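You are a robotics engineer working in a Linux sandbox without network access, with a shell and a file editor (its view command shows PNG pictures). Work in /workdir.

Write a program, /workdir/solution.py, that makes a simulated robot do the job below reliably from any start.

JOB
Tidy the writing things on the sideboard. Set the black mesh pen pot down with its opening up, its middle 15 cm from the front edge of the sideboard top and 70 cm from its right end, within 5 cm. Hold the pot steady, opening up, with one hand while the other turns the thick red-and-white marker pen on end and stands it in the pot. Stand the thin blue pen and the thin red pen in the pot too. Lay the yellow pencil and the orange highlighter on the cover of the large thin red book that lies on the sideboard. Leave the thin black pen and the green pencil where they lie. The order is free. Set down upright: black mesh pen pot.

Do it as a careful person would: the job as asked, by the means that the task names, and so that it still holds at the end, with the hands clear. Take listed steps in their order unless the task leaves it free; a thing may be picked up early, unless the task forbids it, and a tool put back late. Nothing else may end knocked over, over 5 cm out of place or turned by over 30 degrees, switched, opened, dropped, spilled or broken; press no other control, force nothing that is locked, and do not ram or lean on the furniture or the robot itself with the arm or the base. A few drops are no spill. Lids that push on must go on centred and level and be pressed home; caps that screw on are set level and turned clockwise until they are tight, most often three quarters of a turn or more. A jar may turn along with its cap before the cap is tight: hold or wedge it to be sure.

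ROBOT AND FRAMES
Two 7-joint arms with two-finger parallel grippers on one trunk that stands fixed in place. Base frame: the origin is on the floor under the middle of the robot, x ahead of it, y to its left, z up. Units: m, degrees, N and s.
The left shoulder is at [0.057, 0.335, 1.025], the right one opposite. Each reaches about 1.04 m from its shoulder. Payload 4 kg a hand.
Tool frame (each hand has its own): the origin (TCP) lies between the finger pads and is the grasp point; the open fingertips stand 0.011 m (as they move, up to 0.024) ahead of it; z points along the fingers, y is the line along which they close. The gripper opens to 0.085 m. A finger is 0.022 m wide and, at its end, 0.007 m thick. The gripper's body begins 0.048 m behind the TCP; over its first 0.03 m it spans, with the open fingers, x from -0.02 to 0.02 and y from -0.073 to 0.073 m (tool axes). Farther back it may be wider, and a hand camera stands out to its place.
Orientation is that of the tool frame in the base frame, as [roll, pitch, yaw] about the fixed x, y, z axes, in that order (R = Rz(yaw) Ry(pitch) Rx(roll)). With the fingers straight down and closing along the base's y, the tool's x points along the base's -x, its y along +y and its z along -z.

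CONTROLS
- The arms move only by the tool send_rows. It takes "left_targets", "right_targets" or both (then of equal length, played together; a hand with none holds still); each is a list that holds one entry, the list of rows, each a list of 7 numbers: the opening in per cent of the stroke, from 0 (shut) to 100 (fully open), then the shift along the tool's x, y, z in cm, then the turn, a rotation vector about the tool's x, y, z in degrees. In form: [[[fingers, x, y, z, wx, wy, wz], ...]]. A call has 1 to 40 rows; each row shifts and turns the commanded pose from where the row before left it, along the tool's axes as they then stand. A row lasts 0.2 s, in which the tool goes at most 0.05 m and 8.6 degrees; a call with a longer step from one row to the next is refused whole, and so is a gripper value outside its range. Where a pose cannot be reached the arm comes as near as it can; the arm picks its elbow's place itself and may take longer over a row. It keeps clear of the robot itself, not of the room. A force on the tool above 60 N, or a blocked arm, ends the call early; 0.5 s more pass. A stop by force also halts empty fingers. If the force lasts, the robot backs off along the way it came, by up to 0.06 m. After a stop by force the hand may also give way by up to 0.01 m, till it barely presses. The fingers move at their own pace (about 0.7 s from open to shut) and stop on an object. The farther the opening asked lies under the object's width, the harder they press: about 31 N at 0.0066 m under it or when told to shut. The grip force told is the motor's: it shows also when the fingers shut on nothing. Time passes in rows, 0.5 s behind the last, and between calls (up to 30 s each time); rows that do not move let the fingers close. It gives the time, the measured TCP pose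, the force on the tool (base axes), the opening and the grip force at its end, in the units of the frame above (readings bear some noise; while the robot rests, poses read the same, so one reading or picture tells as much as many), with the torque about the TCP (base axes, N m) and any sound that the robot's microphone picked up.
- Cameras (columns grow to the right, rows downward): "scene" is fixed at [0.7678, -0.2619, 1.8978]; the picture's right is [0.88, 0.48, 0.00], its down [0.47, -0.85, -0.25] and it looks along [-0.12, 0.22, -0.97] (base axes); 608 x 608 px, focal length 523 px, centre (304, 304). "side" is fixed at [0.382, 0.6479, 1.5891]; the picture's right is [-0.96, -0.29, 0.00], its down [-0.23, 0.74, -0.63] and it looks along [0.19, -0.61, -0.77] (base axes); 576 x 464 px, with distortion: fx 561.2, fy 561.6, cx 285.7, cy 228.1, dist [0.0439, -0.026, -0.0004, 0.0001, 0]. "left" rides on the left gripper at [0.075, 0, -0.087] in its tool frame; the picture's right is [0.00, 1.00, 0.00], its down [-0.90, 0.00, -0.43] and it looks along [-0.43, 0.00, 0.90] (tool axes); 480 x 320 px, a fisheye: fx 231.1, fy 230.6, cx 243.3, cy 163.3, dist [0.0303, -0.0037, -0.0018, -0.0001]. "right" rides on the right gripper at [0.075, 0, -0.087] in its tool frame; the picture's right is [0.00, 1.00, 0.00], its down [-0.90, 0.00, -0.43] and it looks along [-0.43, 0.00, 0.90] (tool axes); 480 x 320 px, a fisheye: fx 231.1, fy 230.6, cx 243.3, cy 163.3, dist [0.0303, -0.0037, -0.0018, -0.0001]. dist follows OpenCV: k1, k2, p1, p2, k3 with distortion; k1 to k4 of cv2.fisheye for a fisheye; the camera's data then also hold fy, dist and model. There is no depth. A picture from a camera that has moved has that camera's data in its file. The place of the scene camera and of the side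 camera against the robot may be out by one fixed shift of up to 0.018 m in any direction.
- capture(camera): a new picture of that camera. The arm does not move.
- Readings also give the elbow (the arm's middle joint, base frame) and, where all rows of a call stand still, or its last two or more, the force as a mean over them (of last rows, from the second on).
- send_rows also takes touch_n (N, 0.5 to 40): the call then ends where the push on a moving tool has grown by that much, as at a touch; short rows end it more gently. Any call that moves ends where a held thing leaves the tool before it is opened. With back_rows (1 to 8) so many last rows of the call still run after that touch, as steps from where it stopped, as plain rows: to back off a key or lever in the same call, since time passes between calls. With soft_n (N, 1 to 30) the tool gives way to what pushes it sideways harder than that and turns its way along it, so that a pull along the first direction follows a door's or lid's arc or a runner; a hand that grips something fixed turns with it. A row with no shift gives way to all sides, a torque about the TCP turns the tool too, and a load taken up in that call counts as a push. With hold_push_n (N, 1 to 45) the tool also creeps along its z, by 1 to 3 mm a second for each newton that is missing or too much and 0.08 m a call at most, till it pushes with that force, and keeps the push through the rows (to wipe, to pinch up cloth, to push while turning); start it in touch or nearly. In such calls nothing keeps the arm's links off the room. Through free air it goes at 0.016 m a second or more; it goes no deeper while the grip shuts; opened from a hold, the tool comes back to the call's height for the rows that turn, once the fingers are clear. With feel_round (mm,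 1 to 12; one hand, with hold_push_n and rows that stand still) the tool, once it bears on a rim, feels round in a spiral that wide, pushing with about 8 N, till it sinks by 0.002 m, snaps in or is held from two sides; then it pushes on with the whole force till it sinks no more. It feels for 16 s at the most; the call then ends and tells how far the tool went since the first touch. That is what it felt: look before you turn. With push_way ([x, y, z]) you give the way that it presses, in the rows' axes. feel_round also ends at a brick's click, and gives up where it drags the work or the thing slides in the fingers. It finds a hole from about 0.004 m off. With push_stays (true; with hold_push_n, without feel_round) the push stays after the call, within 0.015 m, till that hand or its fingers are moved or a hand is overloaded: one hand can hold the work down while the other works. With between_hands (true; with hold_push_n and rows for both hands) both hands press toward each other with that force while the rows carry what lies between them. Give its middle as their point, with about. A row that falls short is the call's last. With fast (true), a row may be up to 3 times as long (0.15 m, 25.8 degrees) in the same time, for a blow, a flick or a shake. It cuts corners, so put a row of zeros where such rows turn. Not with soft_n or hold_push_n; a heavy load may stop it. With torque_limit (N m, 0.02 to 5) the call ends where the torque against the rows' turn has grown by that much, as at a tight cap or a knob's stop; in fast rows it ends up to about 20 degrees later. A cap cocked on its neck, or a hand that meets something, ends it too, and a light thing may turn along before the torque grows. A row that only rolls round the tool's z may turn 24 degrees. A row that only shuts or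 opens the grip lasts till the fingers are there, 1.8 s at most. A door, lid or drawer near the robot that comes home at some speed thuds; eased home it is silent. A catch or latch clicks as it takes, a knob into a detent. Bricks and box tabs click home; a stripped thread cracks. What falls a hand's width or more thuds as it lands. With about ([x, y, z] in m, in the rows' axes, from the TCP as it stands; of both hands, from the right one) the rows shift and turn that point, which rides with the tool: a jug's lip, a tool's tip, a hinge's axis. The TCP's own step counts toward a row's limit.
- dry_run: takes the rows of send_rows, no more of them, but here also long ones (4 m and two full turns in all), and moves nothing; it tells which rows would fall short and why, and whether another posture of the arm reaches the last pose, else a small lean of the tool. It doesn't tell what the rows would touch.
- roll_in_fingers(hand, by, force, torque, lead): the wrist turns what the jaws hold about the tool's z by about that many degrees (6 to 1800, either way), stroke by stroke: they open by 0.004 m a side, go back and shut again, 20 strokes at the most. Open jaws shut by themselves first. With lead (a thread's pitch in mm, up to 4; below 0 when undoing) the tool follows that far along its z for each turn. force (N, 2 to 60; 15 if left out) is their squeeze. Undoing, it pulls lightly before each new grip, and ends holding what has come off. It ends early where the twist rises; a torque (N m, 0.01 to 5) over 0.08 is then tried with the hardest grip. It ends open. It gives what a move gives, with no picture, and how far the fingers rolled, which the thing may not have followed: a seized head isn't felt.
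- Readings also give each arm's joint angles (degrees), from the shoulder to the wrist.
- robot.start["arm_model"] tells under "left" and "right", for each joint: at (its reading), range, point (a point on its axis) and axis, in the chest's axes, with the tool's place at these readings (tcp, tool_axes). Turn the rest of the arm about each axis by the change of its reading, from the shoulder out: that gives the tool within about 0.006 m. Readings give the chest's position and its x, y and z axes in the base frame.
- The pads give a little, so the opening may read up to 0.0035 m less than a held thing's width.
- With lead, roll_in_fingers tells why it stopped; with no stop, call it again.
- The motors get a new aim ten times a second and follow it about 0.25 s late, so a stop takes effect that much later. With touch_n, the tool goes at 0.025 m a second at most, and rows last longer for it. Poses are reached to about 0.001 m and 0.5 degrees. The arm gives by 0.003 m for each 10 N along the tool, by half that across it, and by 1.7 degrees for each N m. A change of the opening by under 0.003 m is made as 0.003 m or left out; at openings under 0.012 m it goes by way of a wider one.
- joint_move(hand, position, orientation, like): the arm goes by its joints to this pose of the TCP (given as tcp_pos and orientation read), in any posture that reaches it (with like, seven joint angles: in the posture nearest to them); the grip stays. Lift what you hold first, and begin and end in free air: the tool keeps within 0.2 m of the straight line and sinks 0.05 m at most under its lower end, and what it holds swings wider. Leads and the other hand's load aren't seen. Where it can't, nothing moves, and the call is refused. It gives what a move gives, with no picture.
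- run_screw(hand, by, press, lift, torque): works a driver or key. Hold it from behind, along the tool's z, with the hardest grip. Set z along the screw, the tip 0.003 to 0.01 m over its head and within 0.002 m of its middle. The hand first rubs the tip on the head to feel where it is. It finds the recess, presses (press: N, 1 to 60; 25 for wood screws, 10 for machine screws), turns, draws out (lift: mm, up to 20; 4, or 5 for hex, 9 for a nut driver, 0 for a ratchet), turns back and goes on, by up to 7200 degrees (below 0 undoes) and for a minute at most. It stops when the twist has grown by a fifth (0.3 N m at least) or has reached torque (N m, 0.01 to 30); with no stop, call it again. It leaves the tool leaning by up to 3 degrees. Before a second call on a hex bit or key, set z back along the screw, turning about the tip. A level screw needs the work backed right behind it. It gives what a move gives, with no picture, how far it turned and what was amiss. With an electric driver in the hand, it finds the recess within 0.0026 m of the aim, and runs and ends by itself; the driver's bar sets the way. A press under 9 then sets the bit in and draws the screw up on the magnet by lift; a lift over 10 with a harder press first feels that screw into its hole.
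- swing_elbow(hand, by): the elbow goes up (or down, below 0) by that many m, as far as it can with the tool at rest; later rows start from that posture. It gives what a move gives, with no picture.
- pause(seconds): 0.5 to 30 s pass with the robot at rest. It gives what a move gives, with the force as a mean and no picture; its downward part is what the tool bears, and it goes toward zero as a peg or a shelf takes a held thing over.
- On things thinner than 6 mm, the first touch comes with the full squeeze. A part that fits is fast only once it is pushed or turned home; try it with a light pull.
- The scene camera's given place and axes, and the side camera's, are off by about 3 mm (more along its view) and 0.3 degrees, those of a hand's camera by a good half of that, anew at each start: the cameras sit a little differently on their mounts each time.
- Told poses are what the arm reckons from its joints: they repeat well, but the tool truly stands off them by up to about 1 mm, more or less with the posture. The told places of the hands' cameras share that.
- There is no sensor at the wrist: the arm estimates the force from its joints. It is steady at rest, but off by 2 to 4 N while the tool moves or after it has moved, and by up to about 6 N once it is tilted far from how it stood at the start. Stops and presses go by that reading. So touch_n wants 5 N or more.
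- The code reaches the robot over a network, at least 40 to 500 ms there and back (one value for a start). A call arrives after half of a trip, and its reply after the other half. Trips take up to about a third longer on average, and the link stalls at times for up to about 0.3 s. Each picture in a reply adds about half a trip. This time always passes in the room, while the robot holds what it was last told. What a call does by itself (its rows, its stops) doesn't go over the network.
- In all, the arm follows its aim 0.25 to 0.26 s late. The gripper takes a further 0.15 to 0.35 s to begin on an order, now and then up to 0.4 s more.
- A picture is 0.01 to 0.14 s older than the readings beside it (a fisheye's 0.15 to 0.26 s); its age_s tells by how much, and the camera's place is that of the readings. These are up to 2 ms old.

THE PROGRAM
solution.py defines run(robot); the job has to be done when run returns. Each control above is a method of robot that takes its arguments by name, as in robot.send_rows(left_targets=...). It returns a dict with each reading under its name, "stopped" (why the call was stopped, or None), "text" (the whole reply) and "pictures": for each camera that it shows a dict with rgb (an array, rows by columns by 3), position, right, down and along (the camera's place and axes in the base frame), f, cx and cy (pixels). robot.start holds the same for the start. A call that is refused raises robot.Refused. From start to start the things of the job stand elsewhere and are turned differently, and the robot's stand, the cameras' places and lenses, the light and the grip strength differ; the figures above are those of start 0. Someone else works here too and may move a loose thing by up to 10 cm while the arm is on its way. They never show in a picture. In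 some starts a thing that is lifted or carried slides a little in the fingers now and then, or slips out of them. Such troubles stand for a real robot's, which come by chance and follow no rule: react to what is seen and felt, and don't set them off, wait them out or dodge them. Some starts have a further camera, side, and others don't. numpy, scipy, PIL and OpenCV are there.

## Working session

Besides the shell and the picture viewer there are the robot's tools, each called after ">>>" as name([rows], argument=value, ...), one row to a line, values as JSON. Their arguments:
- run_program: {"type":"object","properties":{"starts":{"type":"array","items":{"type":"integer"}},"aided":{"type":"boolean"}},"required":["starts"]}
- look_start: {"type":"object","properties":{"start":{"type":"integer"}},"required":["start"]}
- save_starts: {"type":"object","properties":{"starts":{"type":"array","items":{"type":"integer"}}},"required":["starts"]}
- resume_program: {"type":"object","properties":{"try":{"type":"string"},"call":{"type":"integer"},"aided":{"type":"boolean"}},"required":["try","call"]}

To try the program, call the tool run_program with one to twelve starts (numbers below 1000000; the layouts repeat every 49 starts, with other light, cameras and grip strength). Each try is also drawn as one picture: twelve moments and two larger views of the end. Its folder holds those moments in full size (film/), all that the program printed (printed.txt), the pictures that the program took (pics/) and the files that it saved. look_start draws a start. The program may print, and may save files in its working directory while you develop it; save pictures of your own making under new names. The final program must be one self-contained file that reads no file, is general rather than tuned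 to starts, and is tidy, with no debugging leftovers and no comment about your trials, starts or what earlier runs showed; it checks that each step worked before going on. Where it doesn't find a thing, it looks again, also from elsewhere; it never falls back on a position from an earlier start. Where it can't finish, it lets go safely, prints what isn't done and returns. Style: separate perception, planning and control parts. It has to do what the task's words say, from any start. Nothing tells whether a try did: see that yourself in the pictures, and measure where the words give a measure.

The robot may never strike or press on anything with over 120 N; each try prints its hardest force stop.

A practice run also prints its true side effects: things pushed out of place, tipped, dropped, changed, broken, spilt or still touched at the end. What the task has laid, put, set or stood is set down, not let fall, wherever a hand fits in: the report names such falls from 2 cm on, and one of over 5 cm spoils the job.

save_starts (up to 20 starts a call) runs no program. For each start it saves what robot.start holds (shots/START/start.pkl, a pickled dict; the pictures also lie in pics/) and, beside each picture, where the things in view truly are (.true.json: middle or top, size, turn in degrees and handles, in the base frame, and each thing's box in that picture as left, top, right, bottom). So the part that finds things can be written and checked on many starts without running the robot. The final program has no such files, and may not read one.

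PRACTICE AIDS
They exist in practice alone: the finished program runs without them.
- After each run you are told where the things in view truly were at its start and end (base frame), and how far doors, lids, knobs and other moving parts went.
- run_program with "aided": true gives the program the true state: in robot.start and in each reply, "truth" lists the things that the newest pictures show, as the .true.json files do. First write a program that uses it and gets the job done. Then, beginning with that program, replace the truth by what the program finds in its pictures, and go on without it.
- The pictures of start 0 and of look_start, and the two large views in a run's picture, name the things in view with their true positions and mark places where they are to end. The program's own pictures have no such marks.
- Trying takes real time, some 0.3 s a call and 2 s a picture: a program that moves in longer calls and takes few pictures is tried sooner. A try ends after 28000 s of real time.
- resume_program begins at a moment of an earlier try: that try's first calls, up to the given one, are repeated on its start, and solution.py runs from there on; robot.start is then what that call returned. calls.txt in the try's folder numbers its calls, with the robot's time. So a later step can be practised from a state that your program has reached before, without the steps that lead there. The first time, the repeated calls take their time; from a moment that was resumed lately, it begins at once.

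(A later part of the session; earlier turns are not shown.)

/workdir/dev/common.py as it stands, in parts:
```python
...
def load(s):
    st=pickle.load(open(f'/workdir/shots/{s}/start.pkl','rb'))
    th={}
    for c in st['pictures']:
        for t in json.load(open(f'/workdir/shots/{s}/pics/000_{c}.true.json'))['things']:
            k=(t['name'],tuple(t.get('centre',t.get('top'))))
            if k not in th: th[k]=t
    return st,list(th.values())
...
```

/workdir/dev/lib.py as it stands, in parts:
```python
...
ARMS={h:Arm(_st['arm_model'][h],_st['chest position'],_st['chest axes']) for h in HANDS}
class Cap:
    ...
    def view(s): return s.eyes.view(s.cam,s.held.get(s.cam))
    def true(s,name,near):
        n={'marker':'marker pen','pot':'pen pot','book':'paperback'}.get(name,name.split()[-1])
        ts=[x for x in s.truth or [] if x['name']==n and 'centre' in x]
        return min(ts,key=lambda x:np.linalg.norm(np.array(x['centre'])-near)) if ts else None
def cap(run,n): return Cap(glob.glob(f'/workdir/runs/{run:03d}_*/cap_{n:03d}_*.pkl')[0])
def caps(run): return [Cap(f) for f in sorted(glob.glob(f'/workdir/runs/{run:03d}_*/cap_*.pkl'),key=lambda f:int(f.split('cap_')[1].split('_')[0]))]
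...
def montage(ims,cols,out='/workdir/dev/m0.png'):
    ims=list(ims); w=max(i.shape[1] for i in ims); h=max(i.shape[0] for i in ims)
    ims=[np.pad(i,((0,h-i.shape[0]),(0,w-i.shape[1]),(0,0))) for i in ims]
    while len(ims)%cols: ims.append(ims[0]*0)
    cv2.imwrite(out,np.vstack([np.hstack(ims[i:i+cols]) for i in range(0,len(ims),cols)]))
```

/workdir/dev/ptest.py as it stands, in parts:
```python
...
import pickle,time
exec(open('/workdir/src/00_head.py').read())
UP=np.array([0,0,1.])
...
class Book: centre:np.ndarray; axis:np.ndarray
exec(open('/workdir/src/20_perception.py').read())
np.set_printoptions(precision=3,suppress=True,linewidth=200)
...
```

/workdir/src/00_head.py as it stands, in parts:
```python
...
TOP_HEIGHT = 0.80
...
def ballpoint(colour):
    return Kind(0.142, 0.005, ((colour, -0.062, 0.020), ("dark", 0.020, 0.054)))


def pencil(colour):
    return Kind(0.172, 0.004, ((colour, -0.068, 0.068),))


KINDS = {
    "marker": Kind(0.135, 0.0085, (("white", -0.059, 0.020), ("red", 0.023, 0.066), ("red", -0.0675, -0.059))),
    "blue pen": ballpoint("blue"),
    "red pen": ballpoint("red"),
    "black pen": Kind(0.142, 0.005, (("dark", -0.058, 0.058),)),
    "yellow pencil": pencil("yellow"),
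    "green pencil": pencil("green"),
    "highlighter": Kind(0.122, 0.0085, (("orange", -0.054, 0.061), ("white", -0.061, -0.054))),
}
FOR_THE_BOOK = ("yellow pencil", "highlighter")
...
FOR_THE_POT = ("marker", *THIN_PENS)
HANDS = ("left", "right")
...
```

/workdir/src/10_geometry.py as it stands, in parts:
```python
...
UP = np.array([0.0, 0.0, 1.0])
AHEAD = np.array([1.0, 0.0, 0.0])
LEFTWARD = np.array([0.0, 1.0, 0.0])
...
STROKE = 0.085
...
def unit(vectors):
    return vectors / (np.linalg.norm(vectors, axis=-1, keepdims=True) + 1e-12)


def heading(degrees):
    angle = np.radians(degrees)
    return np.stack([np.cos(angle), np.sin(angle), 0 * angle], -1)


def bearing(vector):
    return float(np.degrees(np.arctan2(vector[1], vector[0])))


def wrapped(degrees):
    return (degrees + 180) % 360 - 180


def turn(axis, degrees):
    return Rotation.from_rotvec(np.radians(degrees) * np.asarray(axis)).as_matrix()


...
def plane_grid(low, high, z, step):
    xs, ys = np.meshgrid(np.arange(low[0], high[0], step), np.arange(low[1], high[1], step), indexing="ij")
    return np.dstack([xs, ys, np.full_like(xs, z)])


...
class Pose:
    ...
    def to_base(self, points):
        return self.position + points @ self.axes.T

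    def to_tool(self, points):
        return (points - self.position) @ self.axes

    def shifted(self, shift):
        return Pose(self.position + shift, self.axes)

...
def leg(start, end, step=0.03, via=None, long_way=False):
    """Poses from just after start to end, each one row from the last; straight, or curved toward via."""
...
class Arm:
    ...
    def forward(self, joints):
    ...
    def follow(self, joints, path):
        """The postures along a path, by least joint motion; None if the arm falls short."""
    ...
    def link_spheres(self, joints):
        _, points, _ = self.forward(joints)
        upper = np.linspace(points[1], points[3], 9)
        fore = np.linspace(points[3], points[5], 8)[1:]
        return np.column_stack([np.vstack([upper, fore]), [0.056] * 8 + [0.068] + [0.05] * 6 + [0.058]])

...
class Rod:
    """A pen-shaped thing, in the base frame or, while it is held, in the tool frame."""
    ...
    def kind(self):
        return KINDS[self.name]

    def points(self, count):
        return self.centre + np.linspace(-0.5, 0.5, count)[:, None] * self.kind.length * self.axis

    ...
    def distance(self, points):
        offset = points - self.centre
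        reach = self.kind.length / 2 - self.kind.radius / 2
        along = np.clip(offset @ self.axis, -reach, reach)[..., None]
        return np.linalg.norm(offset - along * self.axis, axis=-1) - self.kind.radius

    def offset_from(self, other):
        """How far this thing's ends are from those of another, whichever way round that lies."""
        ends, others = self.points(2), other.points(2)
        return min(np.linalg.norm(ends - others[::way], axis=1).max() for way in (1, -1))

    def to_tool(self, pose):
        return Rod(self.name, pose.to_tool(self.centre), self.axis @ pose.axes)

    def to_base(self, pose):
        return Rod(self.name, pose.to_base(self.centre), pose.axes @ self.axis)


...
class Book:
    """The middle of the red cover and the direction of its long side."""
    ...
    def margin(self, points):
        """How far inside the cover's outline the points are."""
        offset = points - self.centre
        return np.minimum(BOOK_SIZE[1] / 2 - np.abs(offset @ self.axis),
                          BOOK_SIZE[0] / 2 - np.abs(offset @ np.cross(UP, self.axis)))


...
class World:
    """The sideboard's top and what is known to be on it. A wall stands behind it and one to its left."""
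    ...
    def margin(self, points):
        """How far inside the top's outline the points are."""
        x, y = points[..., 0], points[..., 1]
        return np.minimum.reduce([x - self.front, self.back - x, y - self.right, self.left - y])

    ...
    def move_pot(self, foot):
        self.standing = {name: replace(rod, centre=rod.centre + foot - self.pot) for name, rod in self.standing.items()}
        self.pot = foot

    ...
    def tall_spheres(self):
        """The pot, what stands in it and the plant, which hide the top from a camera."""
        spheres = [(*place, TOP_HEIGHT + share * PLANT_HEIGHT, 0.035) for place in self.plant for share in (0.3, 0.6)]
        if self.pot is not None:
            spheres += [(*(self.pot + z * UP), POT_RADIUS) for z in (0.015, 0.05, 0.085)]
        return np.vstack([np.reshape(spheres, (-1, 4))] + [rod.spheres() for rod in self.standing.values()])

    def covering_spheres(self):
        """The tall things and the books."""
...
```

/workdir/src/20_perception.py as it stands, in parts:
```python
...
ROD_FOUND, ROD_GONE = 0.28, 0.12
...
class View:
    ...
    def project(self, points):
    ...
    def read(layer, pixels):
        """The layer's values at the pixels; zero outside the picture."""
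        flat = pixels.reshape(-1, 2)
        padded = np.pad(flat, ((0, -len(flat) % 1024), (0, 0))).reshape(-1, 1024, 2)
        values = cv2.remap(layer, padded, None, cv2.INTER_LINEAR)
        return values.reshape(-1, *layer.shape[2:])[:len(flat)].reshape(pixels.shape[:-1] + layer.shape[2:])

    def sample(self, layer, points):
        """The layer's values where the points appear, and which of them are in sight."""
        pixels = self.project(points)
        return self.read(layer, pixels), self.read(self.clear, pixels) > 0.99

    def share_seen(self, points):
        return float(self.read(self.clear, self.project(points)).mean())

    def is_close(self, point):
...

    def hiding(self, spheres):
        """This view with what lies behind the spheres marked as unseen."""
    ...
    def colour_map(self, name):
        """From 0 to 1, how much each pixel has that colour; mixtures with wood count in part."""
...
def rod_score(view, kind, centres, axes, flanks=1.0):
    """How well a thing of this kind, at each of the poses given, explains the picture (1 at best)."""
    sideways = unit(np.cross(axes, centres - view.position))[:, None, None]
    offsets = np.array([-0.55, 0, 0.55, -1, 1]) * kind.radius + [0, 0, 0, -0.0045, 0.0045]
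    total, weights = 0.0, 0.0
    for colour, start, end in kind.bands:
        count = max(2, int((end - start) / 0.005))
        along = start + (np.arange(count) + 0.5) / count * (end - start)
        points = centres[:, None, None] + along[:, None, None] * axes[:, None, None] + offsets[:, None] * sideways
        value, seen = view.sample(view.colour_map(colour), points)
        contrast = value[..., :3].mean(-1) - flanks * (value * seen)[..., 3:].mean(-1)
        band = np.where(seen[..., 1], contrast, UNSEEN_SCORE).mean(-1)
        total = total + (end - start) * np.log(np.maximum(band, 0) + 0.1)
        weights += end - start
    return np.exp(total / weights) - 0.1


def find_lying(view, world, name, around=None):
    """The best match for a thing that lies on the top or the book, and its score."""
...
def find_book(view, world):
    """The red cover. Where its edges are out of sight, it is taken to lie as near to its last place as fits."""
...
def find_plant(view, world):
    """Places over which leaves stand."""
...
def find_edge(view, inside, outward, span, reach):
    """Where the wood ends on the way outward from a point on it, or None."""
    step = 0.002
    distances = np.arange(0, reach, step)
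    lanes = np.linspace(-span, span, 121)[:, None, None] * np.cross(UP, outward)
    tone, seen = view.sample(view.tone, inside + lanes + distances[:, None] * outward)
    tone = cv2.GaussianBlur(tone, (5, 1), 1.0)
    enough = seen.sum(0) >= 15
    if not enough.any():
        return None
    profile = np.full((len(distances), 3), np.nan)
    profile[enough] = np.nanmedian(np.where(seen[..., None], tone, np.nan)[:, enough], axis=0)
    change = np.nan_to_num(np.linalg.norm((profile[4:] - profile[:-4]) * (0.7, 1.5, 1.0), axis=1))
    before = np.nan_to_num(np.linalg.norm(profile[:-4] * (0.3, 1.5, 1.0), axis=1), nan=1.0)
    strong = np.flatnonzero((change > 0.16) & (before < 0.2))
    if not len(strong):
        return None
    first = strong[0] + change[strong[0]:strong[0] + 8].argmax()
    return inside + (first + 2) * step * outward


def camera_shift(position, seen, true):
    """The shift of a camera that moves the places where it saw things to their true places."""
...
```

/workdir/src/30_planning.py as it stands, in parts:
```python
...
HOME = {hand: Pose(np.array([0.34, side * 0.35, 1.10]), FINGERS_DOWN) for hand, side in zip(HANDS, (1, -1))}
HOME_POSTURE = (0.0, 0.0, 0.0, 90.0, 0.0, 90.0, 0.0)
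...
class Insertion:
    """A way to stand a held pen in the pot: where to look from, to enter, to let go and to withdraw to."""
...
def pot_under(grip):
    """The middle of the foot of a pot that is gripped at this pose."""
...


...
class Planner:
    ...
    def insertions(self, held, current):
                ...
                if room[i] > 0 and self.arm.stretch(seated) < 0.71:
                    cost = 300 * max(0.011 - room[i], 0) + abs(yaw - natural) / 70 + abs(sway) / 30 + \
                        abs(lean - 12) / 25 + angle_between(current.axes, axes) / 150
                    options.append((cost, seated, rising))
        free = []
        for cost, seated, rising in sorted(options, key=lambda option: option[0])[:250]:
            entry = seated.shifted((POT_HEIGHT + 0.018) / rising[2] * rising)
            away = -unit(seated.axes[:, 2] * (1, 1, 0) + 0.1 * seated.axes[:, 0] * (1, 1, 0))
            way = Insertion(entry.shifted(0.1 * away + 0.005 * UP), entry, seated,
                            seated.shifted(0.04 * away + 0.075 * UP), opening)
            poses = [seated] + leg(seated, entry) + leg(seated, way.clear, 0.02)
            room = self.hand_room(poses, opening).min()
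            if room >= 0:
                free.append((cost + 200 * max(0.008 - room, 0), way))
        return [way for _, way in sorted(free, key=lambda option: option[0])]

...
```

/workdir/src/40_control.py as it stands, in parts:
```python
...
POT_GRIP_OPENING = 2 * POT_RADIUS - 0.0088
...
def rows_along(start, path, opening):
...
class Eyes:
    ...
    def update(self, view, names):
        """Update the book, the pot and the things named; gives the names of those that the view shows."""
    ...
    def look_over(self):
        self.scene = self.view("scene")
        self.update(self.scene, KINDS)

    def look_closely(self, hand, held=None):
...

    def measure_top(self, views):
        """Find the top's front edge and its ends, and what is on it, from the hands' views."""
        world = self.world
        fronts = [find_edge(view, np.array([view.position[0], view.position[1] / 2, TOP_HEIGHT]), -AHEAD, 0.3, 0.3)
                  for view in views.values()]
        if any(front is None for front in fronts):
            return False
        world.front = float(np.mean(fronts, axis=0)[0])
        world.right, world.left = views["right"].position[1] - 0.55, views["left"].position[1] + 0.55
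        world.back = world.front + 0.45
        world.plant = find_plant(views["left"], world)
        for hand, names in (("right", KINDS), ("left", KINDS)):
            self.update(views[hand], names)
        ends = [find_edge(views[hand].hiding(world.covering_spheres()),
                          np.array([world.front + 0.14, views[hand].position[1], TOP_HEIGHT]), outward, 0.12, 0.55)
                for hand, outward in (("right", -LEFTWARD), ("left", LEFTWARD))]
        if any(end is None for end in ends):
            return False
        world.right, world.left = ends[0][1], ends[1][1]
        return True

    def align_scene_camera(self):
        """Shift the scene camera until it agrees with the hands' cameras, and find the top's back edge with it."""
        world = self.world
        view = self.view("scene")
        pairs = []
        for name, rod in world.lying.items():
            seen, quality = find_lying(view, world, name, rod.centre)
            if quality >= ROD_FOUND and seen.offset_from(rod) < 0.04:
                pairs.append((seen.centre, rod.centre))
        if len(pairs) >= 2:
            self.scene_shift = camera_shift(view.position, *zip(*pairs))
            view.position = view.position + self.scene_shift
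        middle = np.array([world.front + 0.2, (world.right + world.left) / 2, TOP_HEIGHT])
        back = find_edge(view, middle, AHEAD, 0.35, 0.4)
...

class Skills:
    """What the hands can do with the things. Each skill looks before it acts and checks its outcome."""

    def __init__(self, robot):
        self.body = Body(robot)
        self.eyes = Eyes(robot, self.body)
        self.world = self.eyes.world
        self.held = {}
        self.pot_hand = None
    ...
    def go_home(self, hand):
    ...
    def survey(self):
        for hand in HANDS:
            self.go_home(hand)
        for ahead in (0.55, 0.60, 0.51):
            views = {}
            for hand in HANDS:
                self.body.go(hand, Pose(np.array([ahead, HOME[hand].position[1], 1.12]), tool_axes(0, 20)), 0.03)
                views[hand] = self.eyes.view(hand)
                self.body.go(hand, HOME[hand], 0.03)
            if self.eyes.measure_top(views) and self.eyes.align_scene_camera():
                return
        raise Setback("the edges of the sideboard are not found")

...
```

View /workdir/dev/m0.png

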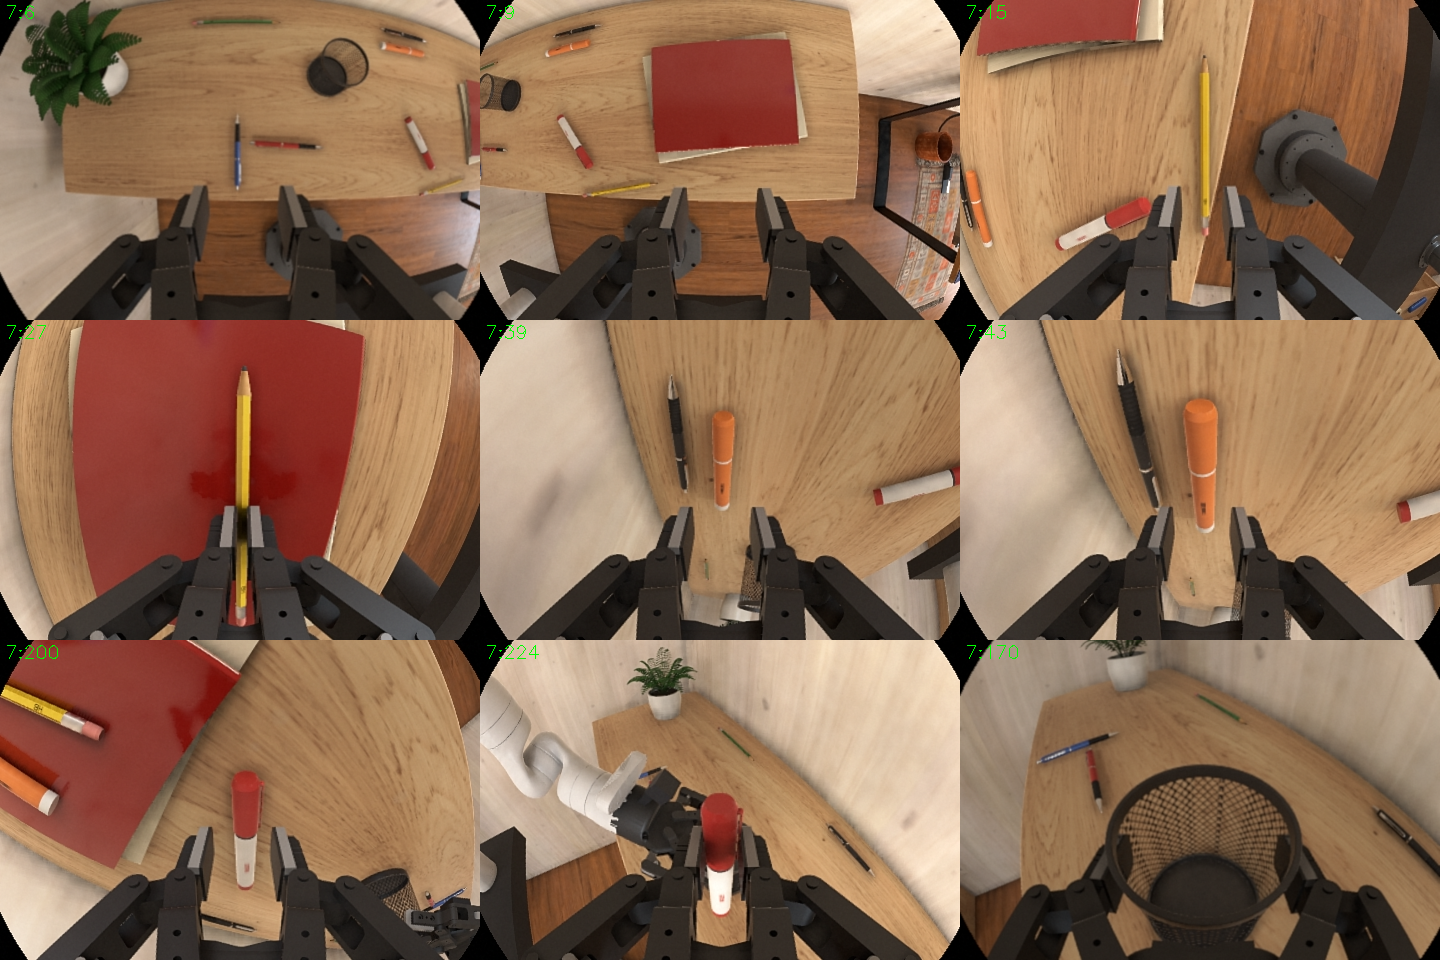

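```bash
cd /workdir; python - <<'E'
p='/workdir/src/20_perception.py'; s=open(p).read()
s=s.replace('''    sideways = unit(np.cross(axes, centres - view.position))[:, None, None]
    offsets = np.array([-0.55, 0, 0.55, -1, 1]) * kind.radius + [0, 0, 0, -0.0045, 0.0045]
    total, weights = 0.0, 0.0
''','''    sideways = unit(np.cross(axes, centres - view.position))
    aside = np.array([-0.55, 0, 0.55, -1, 1]) * kind.radius + [0, 0, 0, -0.0045, 0.0045]
    nearer = np.array([0.83, 1, 0.83, 0, 0]) * kind.radius
    lanes = centres[:, None] + aside[:, None] * sideways[:, None] + nearer[:, None] * np.cross(axes, sideways)[:, None]
    total, weights = 0.0, 0.0
''')
s=s.replace('''        points = centres[:, None, None] + along[:, None, None] * axes[:, None, None] + offsets[:, None] * sideways
        value, seen = view.sample(view.colour_map(colour), points)
''','''        value, seen = view.sample(view.colour_map(colour), lanes[:, None] + along[:, None, None] * axes[:, None, None])
''')
open(p,'w').write(s)
E
cat > dev/evlying.py <<'E'
exec(open('/workdir/dev/lib.py').read())
R={}
for run in sys.argv[1:]:
  for c in caps(int(run))[:90]:
    if c.world.book is None: continue
    v=c.view().hiding(c.world.tall_spheres())
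    for n,last in c.world.lying.items():
        if n in('black pen','green pencil') or (c.cam!='scene' and not v.is_close(last.centre)): continue
        r,q=find_lying(v,c.world,n,last.centre)
        if r is None or q<ROD_FOUND: continue
        t=c.true(n,r.centre)
        if t is None: continue
        sh=v.share_seen(r.points(15))
        if sh<0.85: continue
        e=(r.centre-t['centre'])*1000; 
        R.setdefault((n,c.cam=='scene'),[]).append((e@r.axis,e@np.cross(UP,r.axis),wrapped(2*(bearing(r.axis)-t['yaw']))/2,q))
for k,a in sorted(R.items()):
    a=np.array(a); print(k,len(a),'mean',a.mean(0),'sd',a.std(0),'max',np.abs(a).max(0)[:3],'minq %.2f'%a[:,3].min())
E
export OMP_NUM_THREADS=1; time python dev/evlying.py 7; grep -v "find_pot q0.[01]\|q0.00" runs/007_start0/log.txt | cut -c1-170 | awk -F'[][ ]+' '$2>=338 && $2<=366' | grep -v "find_lying \(blue\|red\|green\|yellow\|black\|high\)"
```

```text
('blue pen', True) 13 mean [ 2.27  -1.549 -0.807  0.646] sd [1.361 1.391 0.422 0.011] max [5.943 3.162 1.719] minq 0.62
('highlighter', False) 21 mean [ 2.762  0.633 -0.423  0.879] sd [0.783 0.647 0.597 0.037] max [4.565 2.688 2.094] minq 0.81
('highlighter', True) 8 mean [ 3.593  0.141 -0.504  0.859] sd [0.75  2.38  0.084 0.021] max [4.48  6.279 0.594] minq 0.83
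('marker', False) 32 mean [-10.45  -31.121  -2.369   0.869] sd [ 37.043 126.461   3.674   0.13 ] max [159.342 525.254  16.281] minq 0.39
('marker', True) 9 mean [-0.813  2.083 -0.293  0.946] sd [1.457 0.671 0.207 0.015] max [4.594 3.287 0.656] minq 0.90
('red pen', False) 2 mean [1.989 1.856 0.383 0.784] sd [0.018 0.035 0.039 0.003] max [2.007 1.891 0.422] minq 0.78
('red pen', True) 10 mean [3.233 2.968 0.711 0.628] sd [1.487 1.18  0.441 0.014] max [4.675 6.454 1.281] minq 0.60
('yellow pencil', False) 7 mean [ 1.843  0.701 -0.342  0.931] sd [4.797 0.96  0.199 0.044] max [6.41  2.425 0.609] minq 0.85
('yellow pencil', True) 12 mean [ 1.352 -1.064 -0.29   0.733] sd [6.696 2.314 0.129 0.021] max [7.76  2.85  0.469] minq 0.70
[338  740.2] capture right
[338  740.2]     find_held q0.70 moved 5 marker [ 0.586 -0.009  0.997] b-122 d-84 err[ 1 -1  1] Tyaw-122 Ttilt84 prior err[ 0 -1 -4] Tyaw-122 Ttilt84
[339  740.2] capture scene
[339  740.2]     find_pot q0.57 [0.628 0.068 0.8  ] err[ 0 -1  0] Tyaw-90 Ttilt0
[341  740.2] r 3  [ 0.58  -0.018  1.041] w 0.0165 F [-1.0, 2.1, -0.8] q [ 38  35  43 119  63 -78 -42] 
[343  744.3] r 6  [0.63  0.069 1.035] w 0.0165 F [-0.5, -0.8, -0.1] q [ 45  41  41 106  55 -68 -49] 
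[344  747.6] capture right
[344  747.6]     find_held q0.70 moved 0 marker [0.636 0.078 0.987] b-118 d-84 err[ 1 -1  1] Tyaw-118 Ttilt84 prior err[ 1 -1  1] Tyaw-118 Ttilt84
[346  747.6] r 3  [0.63  0.068 1.036] w 0.0165 F [-0.3, 0.8, 0.3] q [ 45  41  41 106  55 -68 -49] 
[346  751.0] > insert right 
[347  751.0] r 10 9 [0.625 0.059 0.937] w 0.0165 F [0.1, 4.2, -0.1] q [ 42  53  37 110  47 -78 -38] 
[348  755.9] r 13 5 [0.625 0.057 0.921] w 0.0165 F [0.0, 3.3, 0.3] q [ 41  54  36 110  45 -78 -36] stopped in row 9 (right hand): the force on the tool changed by as much
[348  758.6]     feel short 1.3
[349  758.6] capture right
[349  758.6]     find_held q0.72 moved 1 marker [0.631 0.068 0.873] b-118 d-85 err[2 0 1] Tyaw-118 Ttilt84 prior err[ 1 -1  0] Tyaw-118 Ttilt84
[350  758.6] r 1  [0.624 0.057 0.921] w 0.0313 F [0.3, 3.1, -0.2] q [ 41  55  36 110  45 -79 -36] 
[351  760.9] r 10  [ 0.58  -0.018  1.04 ] w 0.0316 F [-0.9, 2.2, 0.1] q [ 39  35  44 119  63 -77 -42] 
[352  763.7] capture right
[352  763.7]     find_pot q0.41 [0.626 0.068 0.8  ] err[-2 -1  0] Tyaw-90 Ttilt0
[352  763.7]     find_standing q0.76 marker [0.634 0.081 0.866] b-115 d-66 err[-2 -2 -4] Tyaw-116 Ttilt70
[353  763.7] r 3 9 [ 0.58  -0.018  1.101] w 0.0316 F [0.6, 0.4, 0.1] q [ 42  27  46 115  69 -71 -51] 
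[354  768.0] r joint_move  [ 0.34 -0.35  1.1 ] w 0.0316 F [-0.1, -1.3, -0.7] q [ -5  -4   0 101   0  83   4] 
[355  776.9] r 1  [ 0.34 -0.35  1.1 ] w 0.0405 F [-0.1, -1.3, -0.8] q [ -5  -4   0 101   0  83   4] 
[355  778.4] > release_pot 
[356  778.4] l 1  [0.625 0.072 0.872] w 0.0853 F [-0.5, -0.4, -1.3] q [  23   52   20  123 -141   74  163] 
[357  779.7] l 11  [0.562 0.135 0.919] w 0.0853 F [1.5, -0.5, 0.1] q [  16   44   25  136 -130   80  166] 
[358  782.8] capture left
[358  782.8]     find_pot q0.91 [0.628 0.069 0.8  ] err[0 0 0] Tyaw-90 Ttilt0
[359  782.8] l 10 9 [0.562 0.135 1.101] w 0.0853 F [1.0, 0.5, -1.3] q [  22   12   28  126 -108   53  134] 
[360  792.0] l joint_move  [0.341 0.35  1.1  ] w 0.0853 F [0.0, -0.9, 0.3] q [ -3  -4   1 101   0  84   4] 
[361  799.6] l 1  [0.34 0.35 1.1 ] w 0.04 F [-0.1, -0.7, 0.4] q [ -3  -4   1 101   0  84   4] 
[362  801.4] capture scene
[362  801.4]     find_pot q0.59 [0.628 0.067 0.8  ] err[ 0 -2  0] Tyaw-90 Ttilt0
[362  801.4]     find_lying marker q0.46 seen1.0 marker [ 0.67  -0.481  0.831] b16 d0 err[  34 -564  -39] Tyaw-116 Ttilt69
[362  801.4] > stand_marker marker 4.2 
[363  801.4] > hold_pot left 
[364  801.4] l 22  [0.537 0.093 0.918] w 0.0853 F [1.0, 1.1, -0.8] q [-105  -57 -121  142    2  -64  -50] 
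[365  812.0] capture left
[365  812.0]     find_pot q0.86 [0.628 0.069 0.8  ] err[0 0 0] Tyaw-90 Ttilt0
real	0m20.252s
user	0m18.303s
sys	0m1.188s
```

```bash
cd /workdir; cat > dev/prof.py <<'E'
exec(open('/workdir/dev/lib.py').read())
rows=[]
for run,n,name in [(7,15,'yellow pencil'),(7,33,'yellow pencil'),(7,39,'highlighter'),(7,9,'highlighter'),(7,188,'marker'),(7,6,'blue pen'),(7,6,'red pen'),(7,39,'black pen'),(7,6,'green pencil')]:
    c=cap(run,n); v=c.view(); w=c.world
    near={'blue pen':[.57,.362,.8],'red pen':[.583,.27,.8],'black pen':[.847,-.018,.8],'green pencil':[.83,.37,.8],'yellow pencil':[.5,-.2,.8]}.get(name,[.6,0,.8])
    t=c.true(name,np.array(near)); ce=np.array(t['centre']); ax=heading(float(t['yaw']))
    if name in('black pen','green pencil'): ce=np.array([*near[:2],.805]); ax=heading(-90.)
    side=unit(np.cross(ax,ce-v.position)); tow=np.cross(ax,side)
    g=ce+KINDS[name].radius*tow+np.arange(-0.1,0.1,0.0002)[None,:,None]*ax+np.arange(-0.01,0.01,0.0002)[:,None,None]*side
    im=v.read(v.rgb,v.project(g))[...,::-1].copy()
    for k in range(0,1000,50): cv2.line(im,(k,0),(k,12 if k!=500 else 30),(0,255,0),1)
    for col,a,b in KINDS[name].bands:
        cv2.line(im,(int(500+a*5000),95),(int(500+b*5000),95),(255,0,0),1); cv2.line(im,(int(500+a*5000),85),(int(500+a*5000),99),(255,0,0),1)
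    rows.append(im)
montage(rows,1)
E
python dev/prof.py
```

```text
(no output)
```

View /workdir/dev/m0.png

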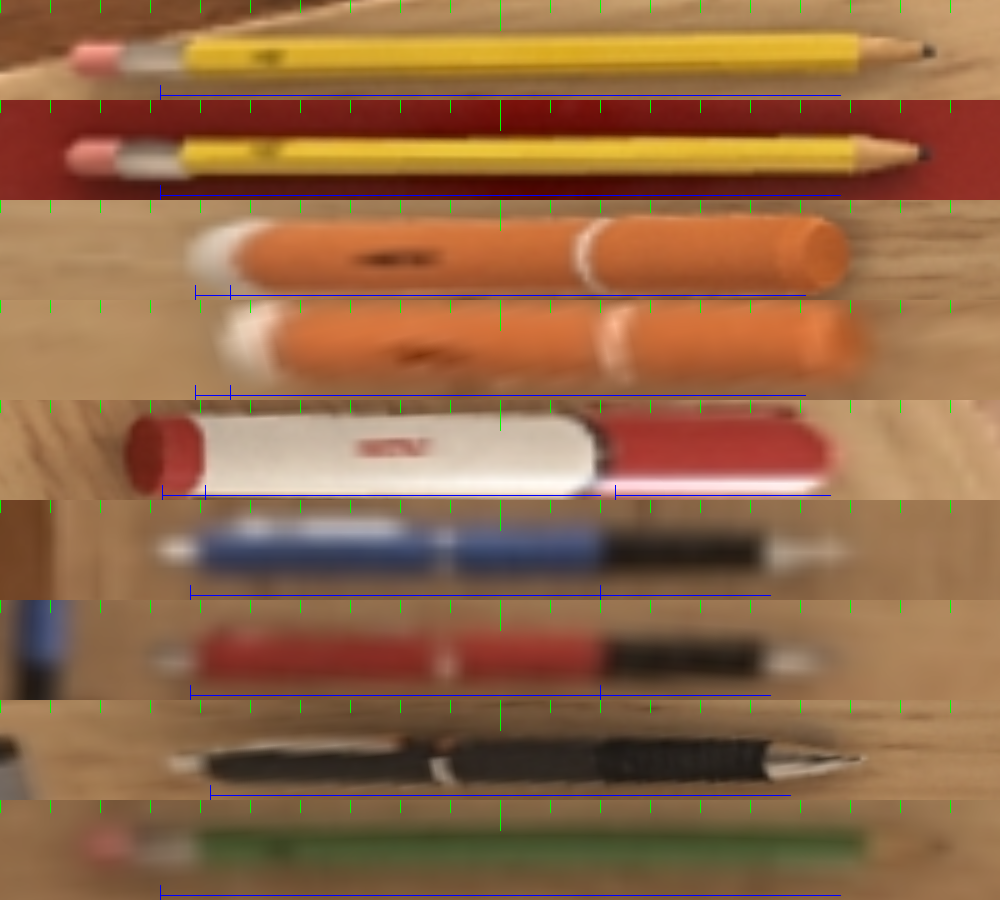

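```bash
cd /workdir; python - <<'E'
def sub(p,*pairs):
    p='/workdir/src/'+p; s=open(p).read()
    for a,b in zip(pairs[::2],pairs[1::2]):
        assert s.count(a)==1,(p,s.count(a),a)
        s=s.replace(a,b)
    open(p,'w').write(s)
open('/workdir/dev/sub.py','w').write('''def sub(p,*pairs):
    p='/workdir/src/'+p; s=open(p).read()
    for a,b in zip(pairs[::2],pairs[1::2]):
        assert s.count(a)==1,(p,s.count(a),a)
        s=s.replace(a,b)
    open(p,'w').write(s)
def between(p,a,b,new):
    p='/workdir/src/'+p; s=open(p).read()
    assert s.count(a)==1,(s.count(a),a)
    i=s.index(a); j=len(s) if b is None else s.index(b,i)
    open(p,'w').write(s[:i]+new+s[j:])
''')
exec(open('/workdir/dev/sub.py').read())
sub('00_head.py','((colour, -0.062, 0.020), ("dark", 0.020, 0.054))','((colour, -0.060, 0.021), ("dark", 0.021, 0.053))',
 '((colour, -0.068, 0.068),)','((colour, -0.067, 0.067),)','(("dark", -0.058, 0.058),)','(("dark", -0.056, 0.056),)',
 '(("orange", -0.054, 0.061), ("white", -0.061, -0.054))','(("orange", -0.051, 0.061), ("white", -0.060, -0.052))')
sub('20_perception.py','flanks * (value * seen)[..., 3:].mean(-1)','flanks * (value * seen)[..., 3:].max(-1)',
'''    strong = np.flatnonzero((change > 0.16) & (before < 0.2))
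''','''    strange = np.nan_to_num(np.linalg.norm(profile * (0.7, 1.5, 1.0), axis=1), nan=1.0)
    lasting = np.array([np.median(strange[i + 4:i + 24]) for i in range(len(change))])
    strong = np.flatnonzero((change > 0.16) & (before < 0.2) & (lasting > 0.16))
''')
between('40_control.py','    def measure_top(self, views):','class Skills:','''    def measure_top(self, views):
        """Find the top's edges, and then what is on it, from a view of each hand."""
        world = self.world
        for edge, outward in (("front", -AHEAD), ("back", AHEAD)):
            points = [find_edge(view, np.array([view.position[0] + 0.05, view.position[1] / 2, TOP_HEIGHT]), outward, 0.3, 0.4)
                      for view in views.values()]
            if any(point is None for point in points) or abs(points[0][0] - points[1][0]) > 0.015:
                return False
            setattr(world, edge, float(points[0][0] + points[1][0]) / 2)
        world.right, world.left = views["right"].position[1] - 0.5, views["left"].position[1] + 0.5
        world.plant = np.vstack([find_plant(view, world) for view in views.values()])
        world.book = find_book(views["right"], world) or find_book(views["left"], world)
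        for edge, outward in (("right", -LEFTWARD), ("left", LEFTWARD)):
            inside = np.array([(world.front + world.back) / 2, views[edge].position[1], TOP_HEIGHT])
            point = find_edge(views[edge].hiding(world.covering_spheres()), inside, outward, 0.45 * (world.back - world.front), 0.55)
            if point is None:
                return False
            setattr(world, edge, float(point[1]))
        for view in views.values():
            self.update(view, KINDS)
        return True

    def align_scene_camera(self):
        """Shift the scene camera until it agrees with the hands' cameras."""
        view, pairs = self.view("scene"), []
        for name, rod in self.world.lying.items():
            seen, quality = find_lying(view, self.world, name, rod.centre)
            if quality >= ROD_FOUND and seen.offset_from(rod) < 0.04:
                pairs.append((seen.centre, rod.centre))
        if len(pairs) >= 2:
            self.scene_shift = camera_shift(view.position, *zip(*pairs))


''')
sub('40_control.py','''            if self.eyes.measure_top(views) and self.eyes.align_scene_camera():
                return
''','''            if self.eyes.measure_top(views):
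                return self.eyes.align_scene_camera()
''','''        self.update(self.scene, KINDS)
''','''        self.update(self.scene, [name for name in KINDS if name not in self.world.standing])
''')
sub('30_planning.py','''            way = Insertion(entry.shifted(0.1 * away + 0.005 * UP), entry, seated,
                            seated.shifted(0.04 * away + 0.075 * UP), opening)
''','''            view = Pose(entry.position + 0.06 * away, entry.axes @ turn(LEFTWARD, -30))
            way = Insertion(view, entry, seated, seated.shifted(0.04 * away + 0.075 * UP), opening)
''')
E
cat > dev/plantest.py <<'E'
exec(open('/workdir/dev/lib.py').read())
def truth(th):
    top=np.array([t for t in th if t['name']=='sideboard top'][0]['top'])
    T={}
    for t in th:
        n={'marker pen':'marker','highlighter':'highlighter','pen pot':'pot'}.get(t['name'])
        if t['name']=='pen' and t['centre'][0]<top[0]+0.1: n='red pen' if 'blue pen' in T else 'blue pen'
        if t['name']=='pencil' and t['centre'][1]<top[1]+0.25: n='yellow pencil'
        if t['name']=='paperback' and t['size'][0]<0.011: n='book'
        if n: T[n]=(np.array(t['centre']),t['yaw'])
    T['black pen']=(top+[0.159,-0.088,0.005],-90);T['green pencil']=(top+[0.142,0.3,0.004],-90)
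    return top,T
def make(s):
    st,th=load(s); top,T=truth(th)
    w=World(top[0]-0.21,top[0]+0.21,top[1]-0.7,top[1]+0.7,pot=np.array([*T['pot'][0][:2],0.8]),book=Book(np.array([*T['book'][0][:2],0.822]),heading(94.)))
    for n in KINDS: w.lying[n]=Rod(n,np.array([*T[n][0][:2],0.8+KINDS[n].radius]),heading(float(T[n][1])))
    g=plane_grid((-.13,-.13),(.13,.13),0,0.02).reshape(-1,3)[:,:2]; w.plant=g[np.linalg.norm(g,axis=1)<0.13]+top[:2]+(0.042,0.56)
    return w,st
if __name__=='__main__':
    for post in [(0,0,0,90,0,90,0),(-45,20,-45,90,15,85,0),(-60,25,-60,90,20,85,0),(-30,18,-30,88,10,80,0),(-75,25,-75,95,25,85,0)]:
        for h in HANDS:
            P,pts,_=ARMS[h].forward(np.array(post,float)); print(post,h,P.position,'elbow',pts[3],'z',P.axes[:,2],'x',P.axes[:,0])
E
python dev/plantest.py
```

```text
(0, 0, 0, 90, 0, 90, 0) left [0.374 0.329 1.136] elbow [0.06  0.335 1.445] z [-0.  0. -1.] x [ 1. -0. -0.]
(0, 0, 0, 90, 0, 90, 0) right [ 0.374 -0.329  1.136] elbow [ 0.06  -0.335  1.445] z [-0.  0. -1.] x [ 1. -0. -0.]
(-45, 20, -45, 90, 15, 85, 0) left [0.41  0.422 1.041] elbow [0.154 0.434 1.422] z [-0.156  0.015 -0.988] x [ 0.987 -0.032 -0.156]
(-45, 20, -45, 90, 15, 85, 0) right [ 0.41  -0.422  1.041] elbow [ 0.153 -0.434  1.422] z [-0.156 -0.015 -0.988] x [ 0.987  0.031 -0.156]
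(-60, 25, -60, 90, 20, 85, 0) left [0.407 0.456 1.037] elbow [0.139 0.484 1.408] z [-0.127 -0.029 -0.992] x [ 0.991 -0.038 -0.125]
(-60, 25, -60, 90, 20, 85, 0) right [ 0.407 -0.456  1.037] elbow [ 0.139 -0.484  1.408] z [-0.127  0.029 -0.992] x [ 0.991  0.038 -0.125]
(-30, 18, -30, 88, 10, 80, 0) left [0.453 0.392 1.044] elbow [0.167 0.399 1.426] z [-0.062  0.016 -0.998] x [ 0.998 -0.019 -0.062]
(-30, 18, -30, 88, 10, 80, 0) right [ 0.453 -0.392  1.044] elbow [ 0.167 -0.399  1.426] z [-0.062 -0.016 -0.998] x [ 0.998  0.019 -0.062]
(-75, 25, -75, 95, 25, 85, 0) left [0.372 0.479 1.044] elbow [0.095 0.499 1.409] z [-0.101  0.014 -0.995] x [ 0.993 -0.061 -0.102]
(-75, 25, -75, 95, 25, 85, 0) right [ 0.372 -0.479  1.044] elbow [ 0.095 -0.499  1.409] z [-0.101 -0.014 -0.995] x [ 0.993  0.06  -0.102]
```

```bash
cd /workdir; cat > dev/fake.py <<'E'
# kinematic stand-in for the robot: runs the real Job/Skills/Planner with true places. fake.py [-m seed] layouts...
_main=__name__; __name__='x'; exec(open('/workdir/dev/plantest.py').read()); __name__=_main
import os
if os.environ.get('PATCH'): exec(os.environ['PATCH'])
class Sim:
    def __init__(s,layout,rng=None):
        s.w,s.start=make(layout); s.log=[]; s.rng=rng; s.carry={}; s.spare=99; s.j2=99; s.wall=9; s.moved=set(); s.resets=0
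    def disturb(s,name):
        if s.rng is None or name in s.moved or s.rng.random()>0.4: s.moved.add(name); return
        s.moved.add(name); w=s.w
        for _ in range(200):
            d=heading(s.rng.uniform(0,360))*s.rng.uniform(0.04,0.1)
            if name=='pot':
                f=w.pot+d
                if w.margin(f)>0.05 and w.book.margin(f)<-0.07 and all(r.distance(f)>0.05 for r in w.lying.values()): w.move_pot(f); s.log.append('*pot'); return
            else:
                r=w.lying[name]; r=Rod(name,r.centre+d,heading(bearing(r.axis)+s.rng.uniform(-15,15))); P=r.points(15)
                if w.margin(P).min()>0.005 and w.book.margin(P).max()<-0.02 and np.linalg.norm((P-w.pot)[:,:2],axis=1).min()>0.055 and all(o.distance(P).min()>0.012 for n,o in w.lying.items() if n!=name) and cKDTree(w.plant).query(P[:,:2])[0].min()>0.0:
                    w.lying[name]=r; s.log.append('*'+name[:3]); return
class FakeBody(Body):
    def __init__(s,sim):
        super().__init__(sim); s.sim=sim; s.readings=dict(s.readings); s.q={h:np.array(s.readings[h+'_joint angles']) for h in HANDS}; s.wd={h:STROKE for h in HANDS}
    def pose(s,h): return s.arms[h].forward(s.q[h])[0]
    def joints(s,h): return s.q[h]
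    def width(s,h): return s.wd[h]
    def can_follow(s,h,path): return True
    def send(s,h,path,force=None):
        for r in rows_along(s.pose(h),path,0): assert np.linalg.norm(r[1:4])<=5 and np.linalg.norm(r[4:])<=8.6,r
        sim=s.sim; w=sim.w; arm=s.arms[h]
        for p in path:
            q=arm.follow(s.q[h],[p])
            if q is None: sim.log.append('SHORT'); break
            s.q[h]=q=q[0]; sim.spare=min(sim.spare,np.minimum(q-arm.limits[:,0],arm.limits[:,1]-q)[[0,1,2,4,5,6]].min()); sim.j2=min(sim.j2,q[1])
            sp=arm.link_spheres(q); sim.wall=min(sim.wall,(w.left-sp[:,1]-sp[:,3]).min())
        P=s.pose(h); a=s.asked[h]; c=sim.carry.get(h)
        if isinstance(c,Rod) and a>0:
            r=sim.carry.pop(h).to_base(P)
            if abs(r.axis[2])>0.7:
                up=r.axis*np.sign(r.axis[2]); foot=r.centre-up*r.kind.length/2; d=unit(w.pot+0.098*UP+heading(bearing(up))*(0.0365-r.kind.radius)-foot)
                w.standing[r.name]=Rod(r.name,foot+d*r.kind.length/2,d)
            else: w.lying[r.name]=r
        elif c=='pot':
            w.move_pot(pot_under(P))
            if a>0.08: del sim.carry[h]
        elif c is None and a==0:
            n=min(w.lying,key=lambda n:w.lying[n].distance(P.position)); r=w.lying.pop(n).to_tool(P); sim.carry[h]=r
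        elif c is None and a==POT_GRIP_OPENING: sim.carry[h]='pot'
        c=sim.carry.get(h); s.wd[h]=a if c is None else 0.078 if c=='pot' else 2*c.kind.radius
    def feel(s,h,pose,direction,beyond): s.send(h,leg(s.pose(h),pose)); return 0.0
    def joint_move(s,h,pose,like):
        q0=np.array(like,float); arm=s.arms[h]; s.sim.resets+=1
        s.q[h]=arm.follow(q0,leg(arm.forward(q0)[0],pose))[-1]; return True
    def settle(s,h):
        if abs(s.q[h][4])>100 and s.q[h][5]<0 or s.q[h][1]<-15: s.sim.log.append('flip')
        s.joint_move(h,HOME[h],HOME_POSTURE)
class FakeEyes(Eyes):
    def __init__(s,sim,body): s.sim=sim; s.body=body; s.world=World(0,0,0,0); s.scene=None; s.sync()
    def sync(s):
        for k,v in vars(s.sim.w).items(): setattr(s.world,k,dict(v) if isinstance(v,dict) else v)
        return {'pot',*s.world.lying}
    def look_over(s): s.sync()
    def look_closely(s,h,held=None):
        P=s.body.pose(h).position
        if held is None and h not in s.sim.carry:
            for n,r in list(s.sim.w.lying.items()):
                if n in FOR_THE_BOOK+FOR_THE_POT and r.distance(P)<0.06 and s.sim.w.book.margin(r.centre)<0 and n==s.sim.target: s.sim.disturb(n)
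            if s.sim.target=='pot': s.sim.disturb('pot')
        return None,s.sync()
    def look_into_pot(s,*a,**k): s.sync()
def find_held(view,tool,held): return held,1.0
class FakeSkills(Skills):
    def __init__(s,sim):
        s.sim=sim; s.body=FakeBody(sim); s.eyes=FakeEyes(sim,s.body); s.world=s.eyes.world; s.held={}; s.pot_hand=None; s.resting={}; sim.target=None
    def survey(s):
        for h in HANDS: s.go_home(h)
        s.sim.log=[]; s.sim.resets=0; s.sim.spare=s.sim.j2=99
    def inspect(s,*a): pass
    def pick(s,h,name,*a): s.sim.target=name; super().pick(h,name,*a); s.sim.target=None
    def grasp(s,h,g): s.sim.log.append(f'{g.held.name[:3]}:{h[0]}{g.cost:.1f}'); super().grasp(h,g)
    def lay(s,h,spots):
        n=s.held[h].name; super().lay(h,spots); m=s.world.book.margin(s.world.lying[n].points(2)).min(); s.sim.log.append(f'm{m*1000:.0f}' if m>0 else 'ASIDE')
    def hold_pot(s,h,plan): s.sim.target='pot'; super().hold_pot(h,plan); s.sim.target=None; s.sim.log.append(f'pot:{h[0]}{bearing(s.body.pose(h).axes[:,2]):.0f}')
    def travel(s,h,goal):
        ok=super().travel(h,goal)
        if not ok: s.sim.log.append('noroute')
        return ok
Skills=FakeSkills
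if __name__=='__main__':
    args=sys.argv[1:]; seed=None
    if args[:1]==['-m']: seed=int(args[1]); args=args[2:]
    _p=print
    for L in [int(a) for a in args] or range(49):
        sim=Sim(L,None if seed is None else np.random.default_rng(seed*100+L)); t=time.process_time()
        print=lambda *a: sim.log.append('['+str(a[0])[:60]+']')
        run(sim); sim.log=[x for x in sim.log if 'are tidied' not in x]
        _p(f'{L:2d} {time.process_time()-t:3.0f}s sp{sim.spare:.0f} j2 {sim.j2:.0f} wall{sim.wall*100:.0f} rs{sim.resets}',' '.join(sim.log),flush=True)
E
export OMP_NUM_THREADS=1
(python dev/fake.py 0 1 2 3 4 5 6 7 8 9 > dev/a.txt 2>&1 &
PATCH='HOME_POSTURE=(-50,21,-50,88,15,88,0); HOME={h:Pose(np.array([0.40,s*0.41,1.08]),FINGERS_DOWN) for h,s in zip(HANDS,(1,-1))}' python dev/fake.py 0 1 2 3 4 5 6 7 8 9 > dev/b.txt 2>&1; wait); cat dev/a.txt; echo; cat dev/b.txt
```

```text
 0  22s sp7 j2 -7 wall17 rs3 yel:r0.0 m45 hig:r2.8 m49 pot:l-60 mar:r0.0 blu:l0.0 red:l0.0
 1  22s sp4 j2 -10 wall25 rs2 yel:r0.0 m44 hig:r0.1 m36 pot:l-60 mar:r0.2 blu:l0.0 red:l0.0
 2  21s sp8 j2 -8 wall16 rs1 yel:r0.0 m35 hig:r1.3 m49 pot:l-60 mar:r0.0 blu:l0.0 red:l0.3
 3  21s sp6 j2 -7 wall8 rs2 yel:r0.0 m45 hig:r2.0 m51 pot:l-60 mar:r0.0 blu:l0.0 red:l0.0
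 4  28s sp11 j2 -6 wall14 rs1 yel:r0.0 m44 pot:l-60 mar:r0.0 hig:l0.7 ASIDE hig:r0.0 m50 blu:l0.3 red:l0.3
 5  22s sp5 j2 -7 wall17 rs1 yel:r0.0 m45 hig:r0.2 m37 pot:l-60 mar:r0.0 blu:l0.0 red:l0.0
 6  23s sp7 j2 -11 wall18 rs1 yel:r0.0 m43 hig:r0.0 m42 pot:l-60 mar:r0.0 blu:l0.0 red:l0.3
 7  27s sp10 j2 -6 wall16 rs1 yel:r0.0 m46 pot:l-60 mar:r0.0 hig:l3.3 ASIDE hig:r0.0 m56 blu:l0.3 red:l0.0
 8  21s sp4 j2 -7 wall15 rs2 yel:r0.0 m32 hig:r0.0 m32 pot:l-60 mar:r0.0 blu:l0.0 red:l0.0
 9  22s sp14 j2 -6 wall18 rs1 yel:r0.0 m46 hig:r0.0 m38 pot:l-60 mar:r0.0 blu:l0.3 red:l0.7

 0  22s sp7 j2 -6 wall3 rs4 yel:r0.0 m45 hig:r2.8 m49 pot:l-60 mar:r0.3 blu:l0.0 red:l0.0
 1  22s sp4 j2 -15 wall3 rs4 yel:r0.0 m44 hig:r0.1 m36 pot:l-60 mar:r0.2 flip blu:l0.0 noroute flip red:l0.0
 2  21s sp5 j2 -75 wall2 rs3 yel:r0.0 m35 hig:r1.3 m49 pot:l-60 mar:r0.0 blu:l0.0 noroute flip red:l0.3
 3  21s sp6 j2 -7 wall0 rs4 yel:r0.0 m45 hig:r2.0 m50 pot:l-60 mar:r0.0 flip blu:l0.0 red:l0.0
 4  29s sp14 j2 -4 wall3 rs4 yel:r0.0 m34 pot:l-60 mar:r0.0 hig:l0.7 ASIDE hig:r0.0 m40 blu:l0.3 red:l0.3
 5  22s sp3 j2 2 wall2 rs3 yel:r0.0 m44 hig:r0.2 m37 pot:l-60 mar:r0.0 blu:l0.0 noroute flip red:l0.0
 6  23s sp5 j2 -67 wall2 rs3 yel:r0.0 m43 hig:r0.0 m42 pot:l-60 mar:r0.0 blu:l0.0 noroute flip red:l0.3
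 7  27s sp14 j2 -3 wall3 rs4 yel:r0.0 m46 pot:l-60 mar:r0.0 hig:l3.3 ASIDE hig:r0.0 m69 blu:l0.3 red:l0.0
 8  22s sp5 j2 -79 wall2 rs4 yel:r0.0 m32 hig:r0.0 m44 pot:l-60 mar:r0.0 flip flip blu:l0.0 red:l0.0
 9  20s sp17 j2 5 wall3 rs3 yel:r0.0 m43 hig:r0.0 m52 pot:l-60 mar:r0.0 blu:l0.3 red:l0.7 noroute flip
```

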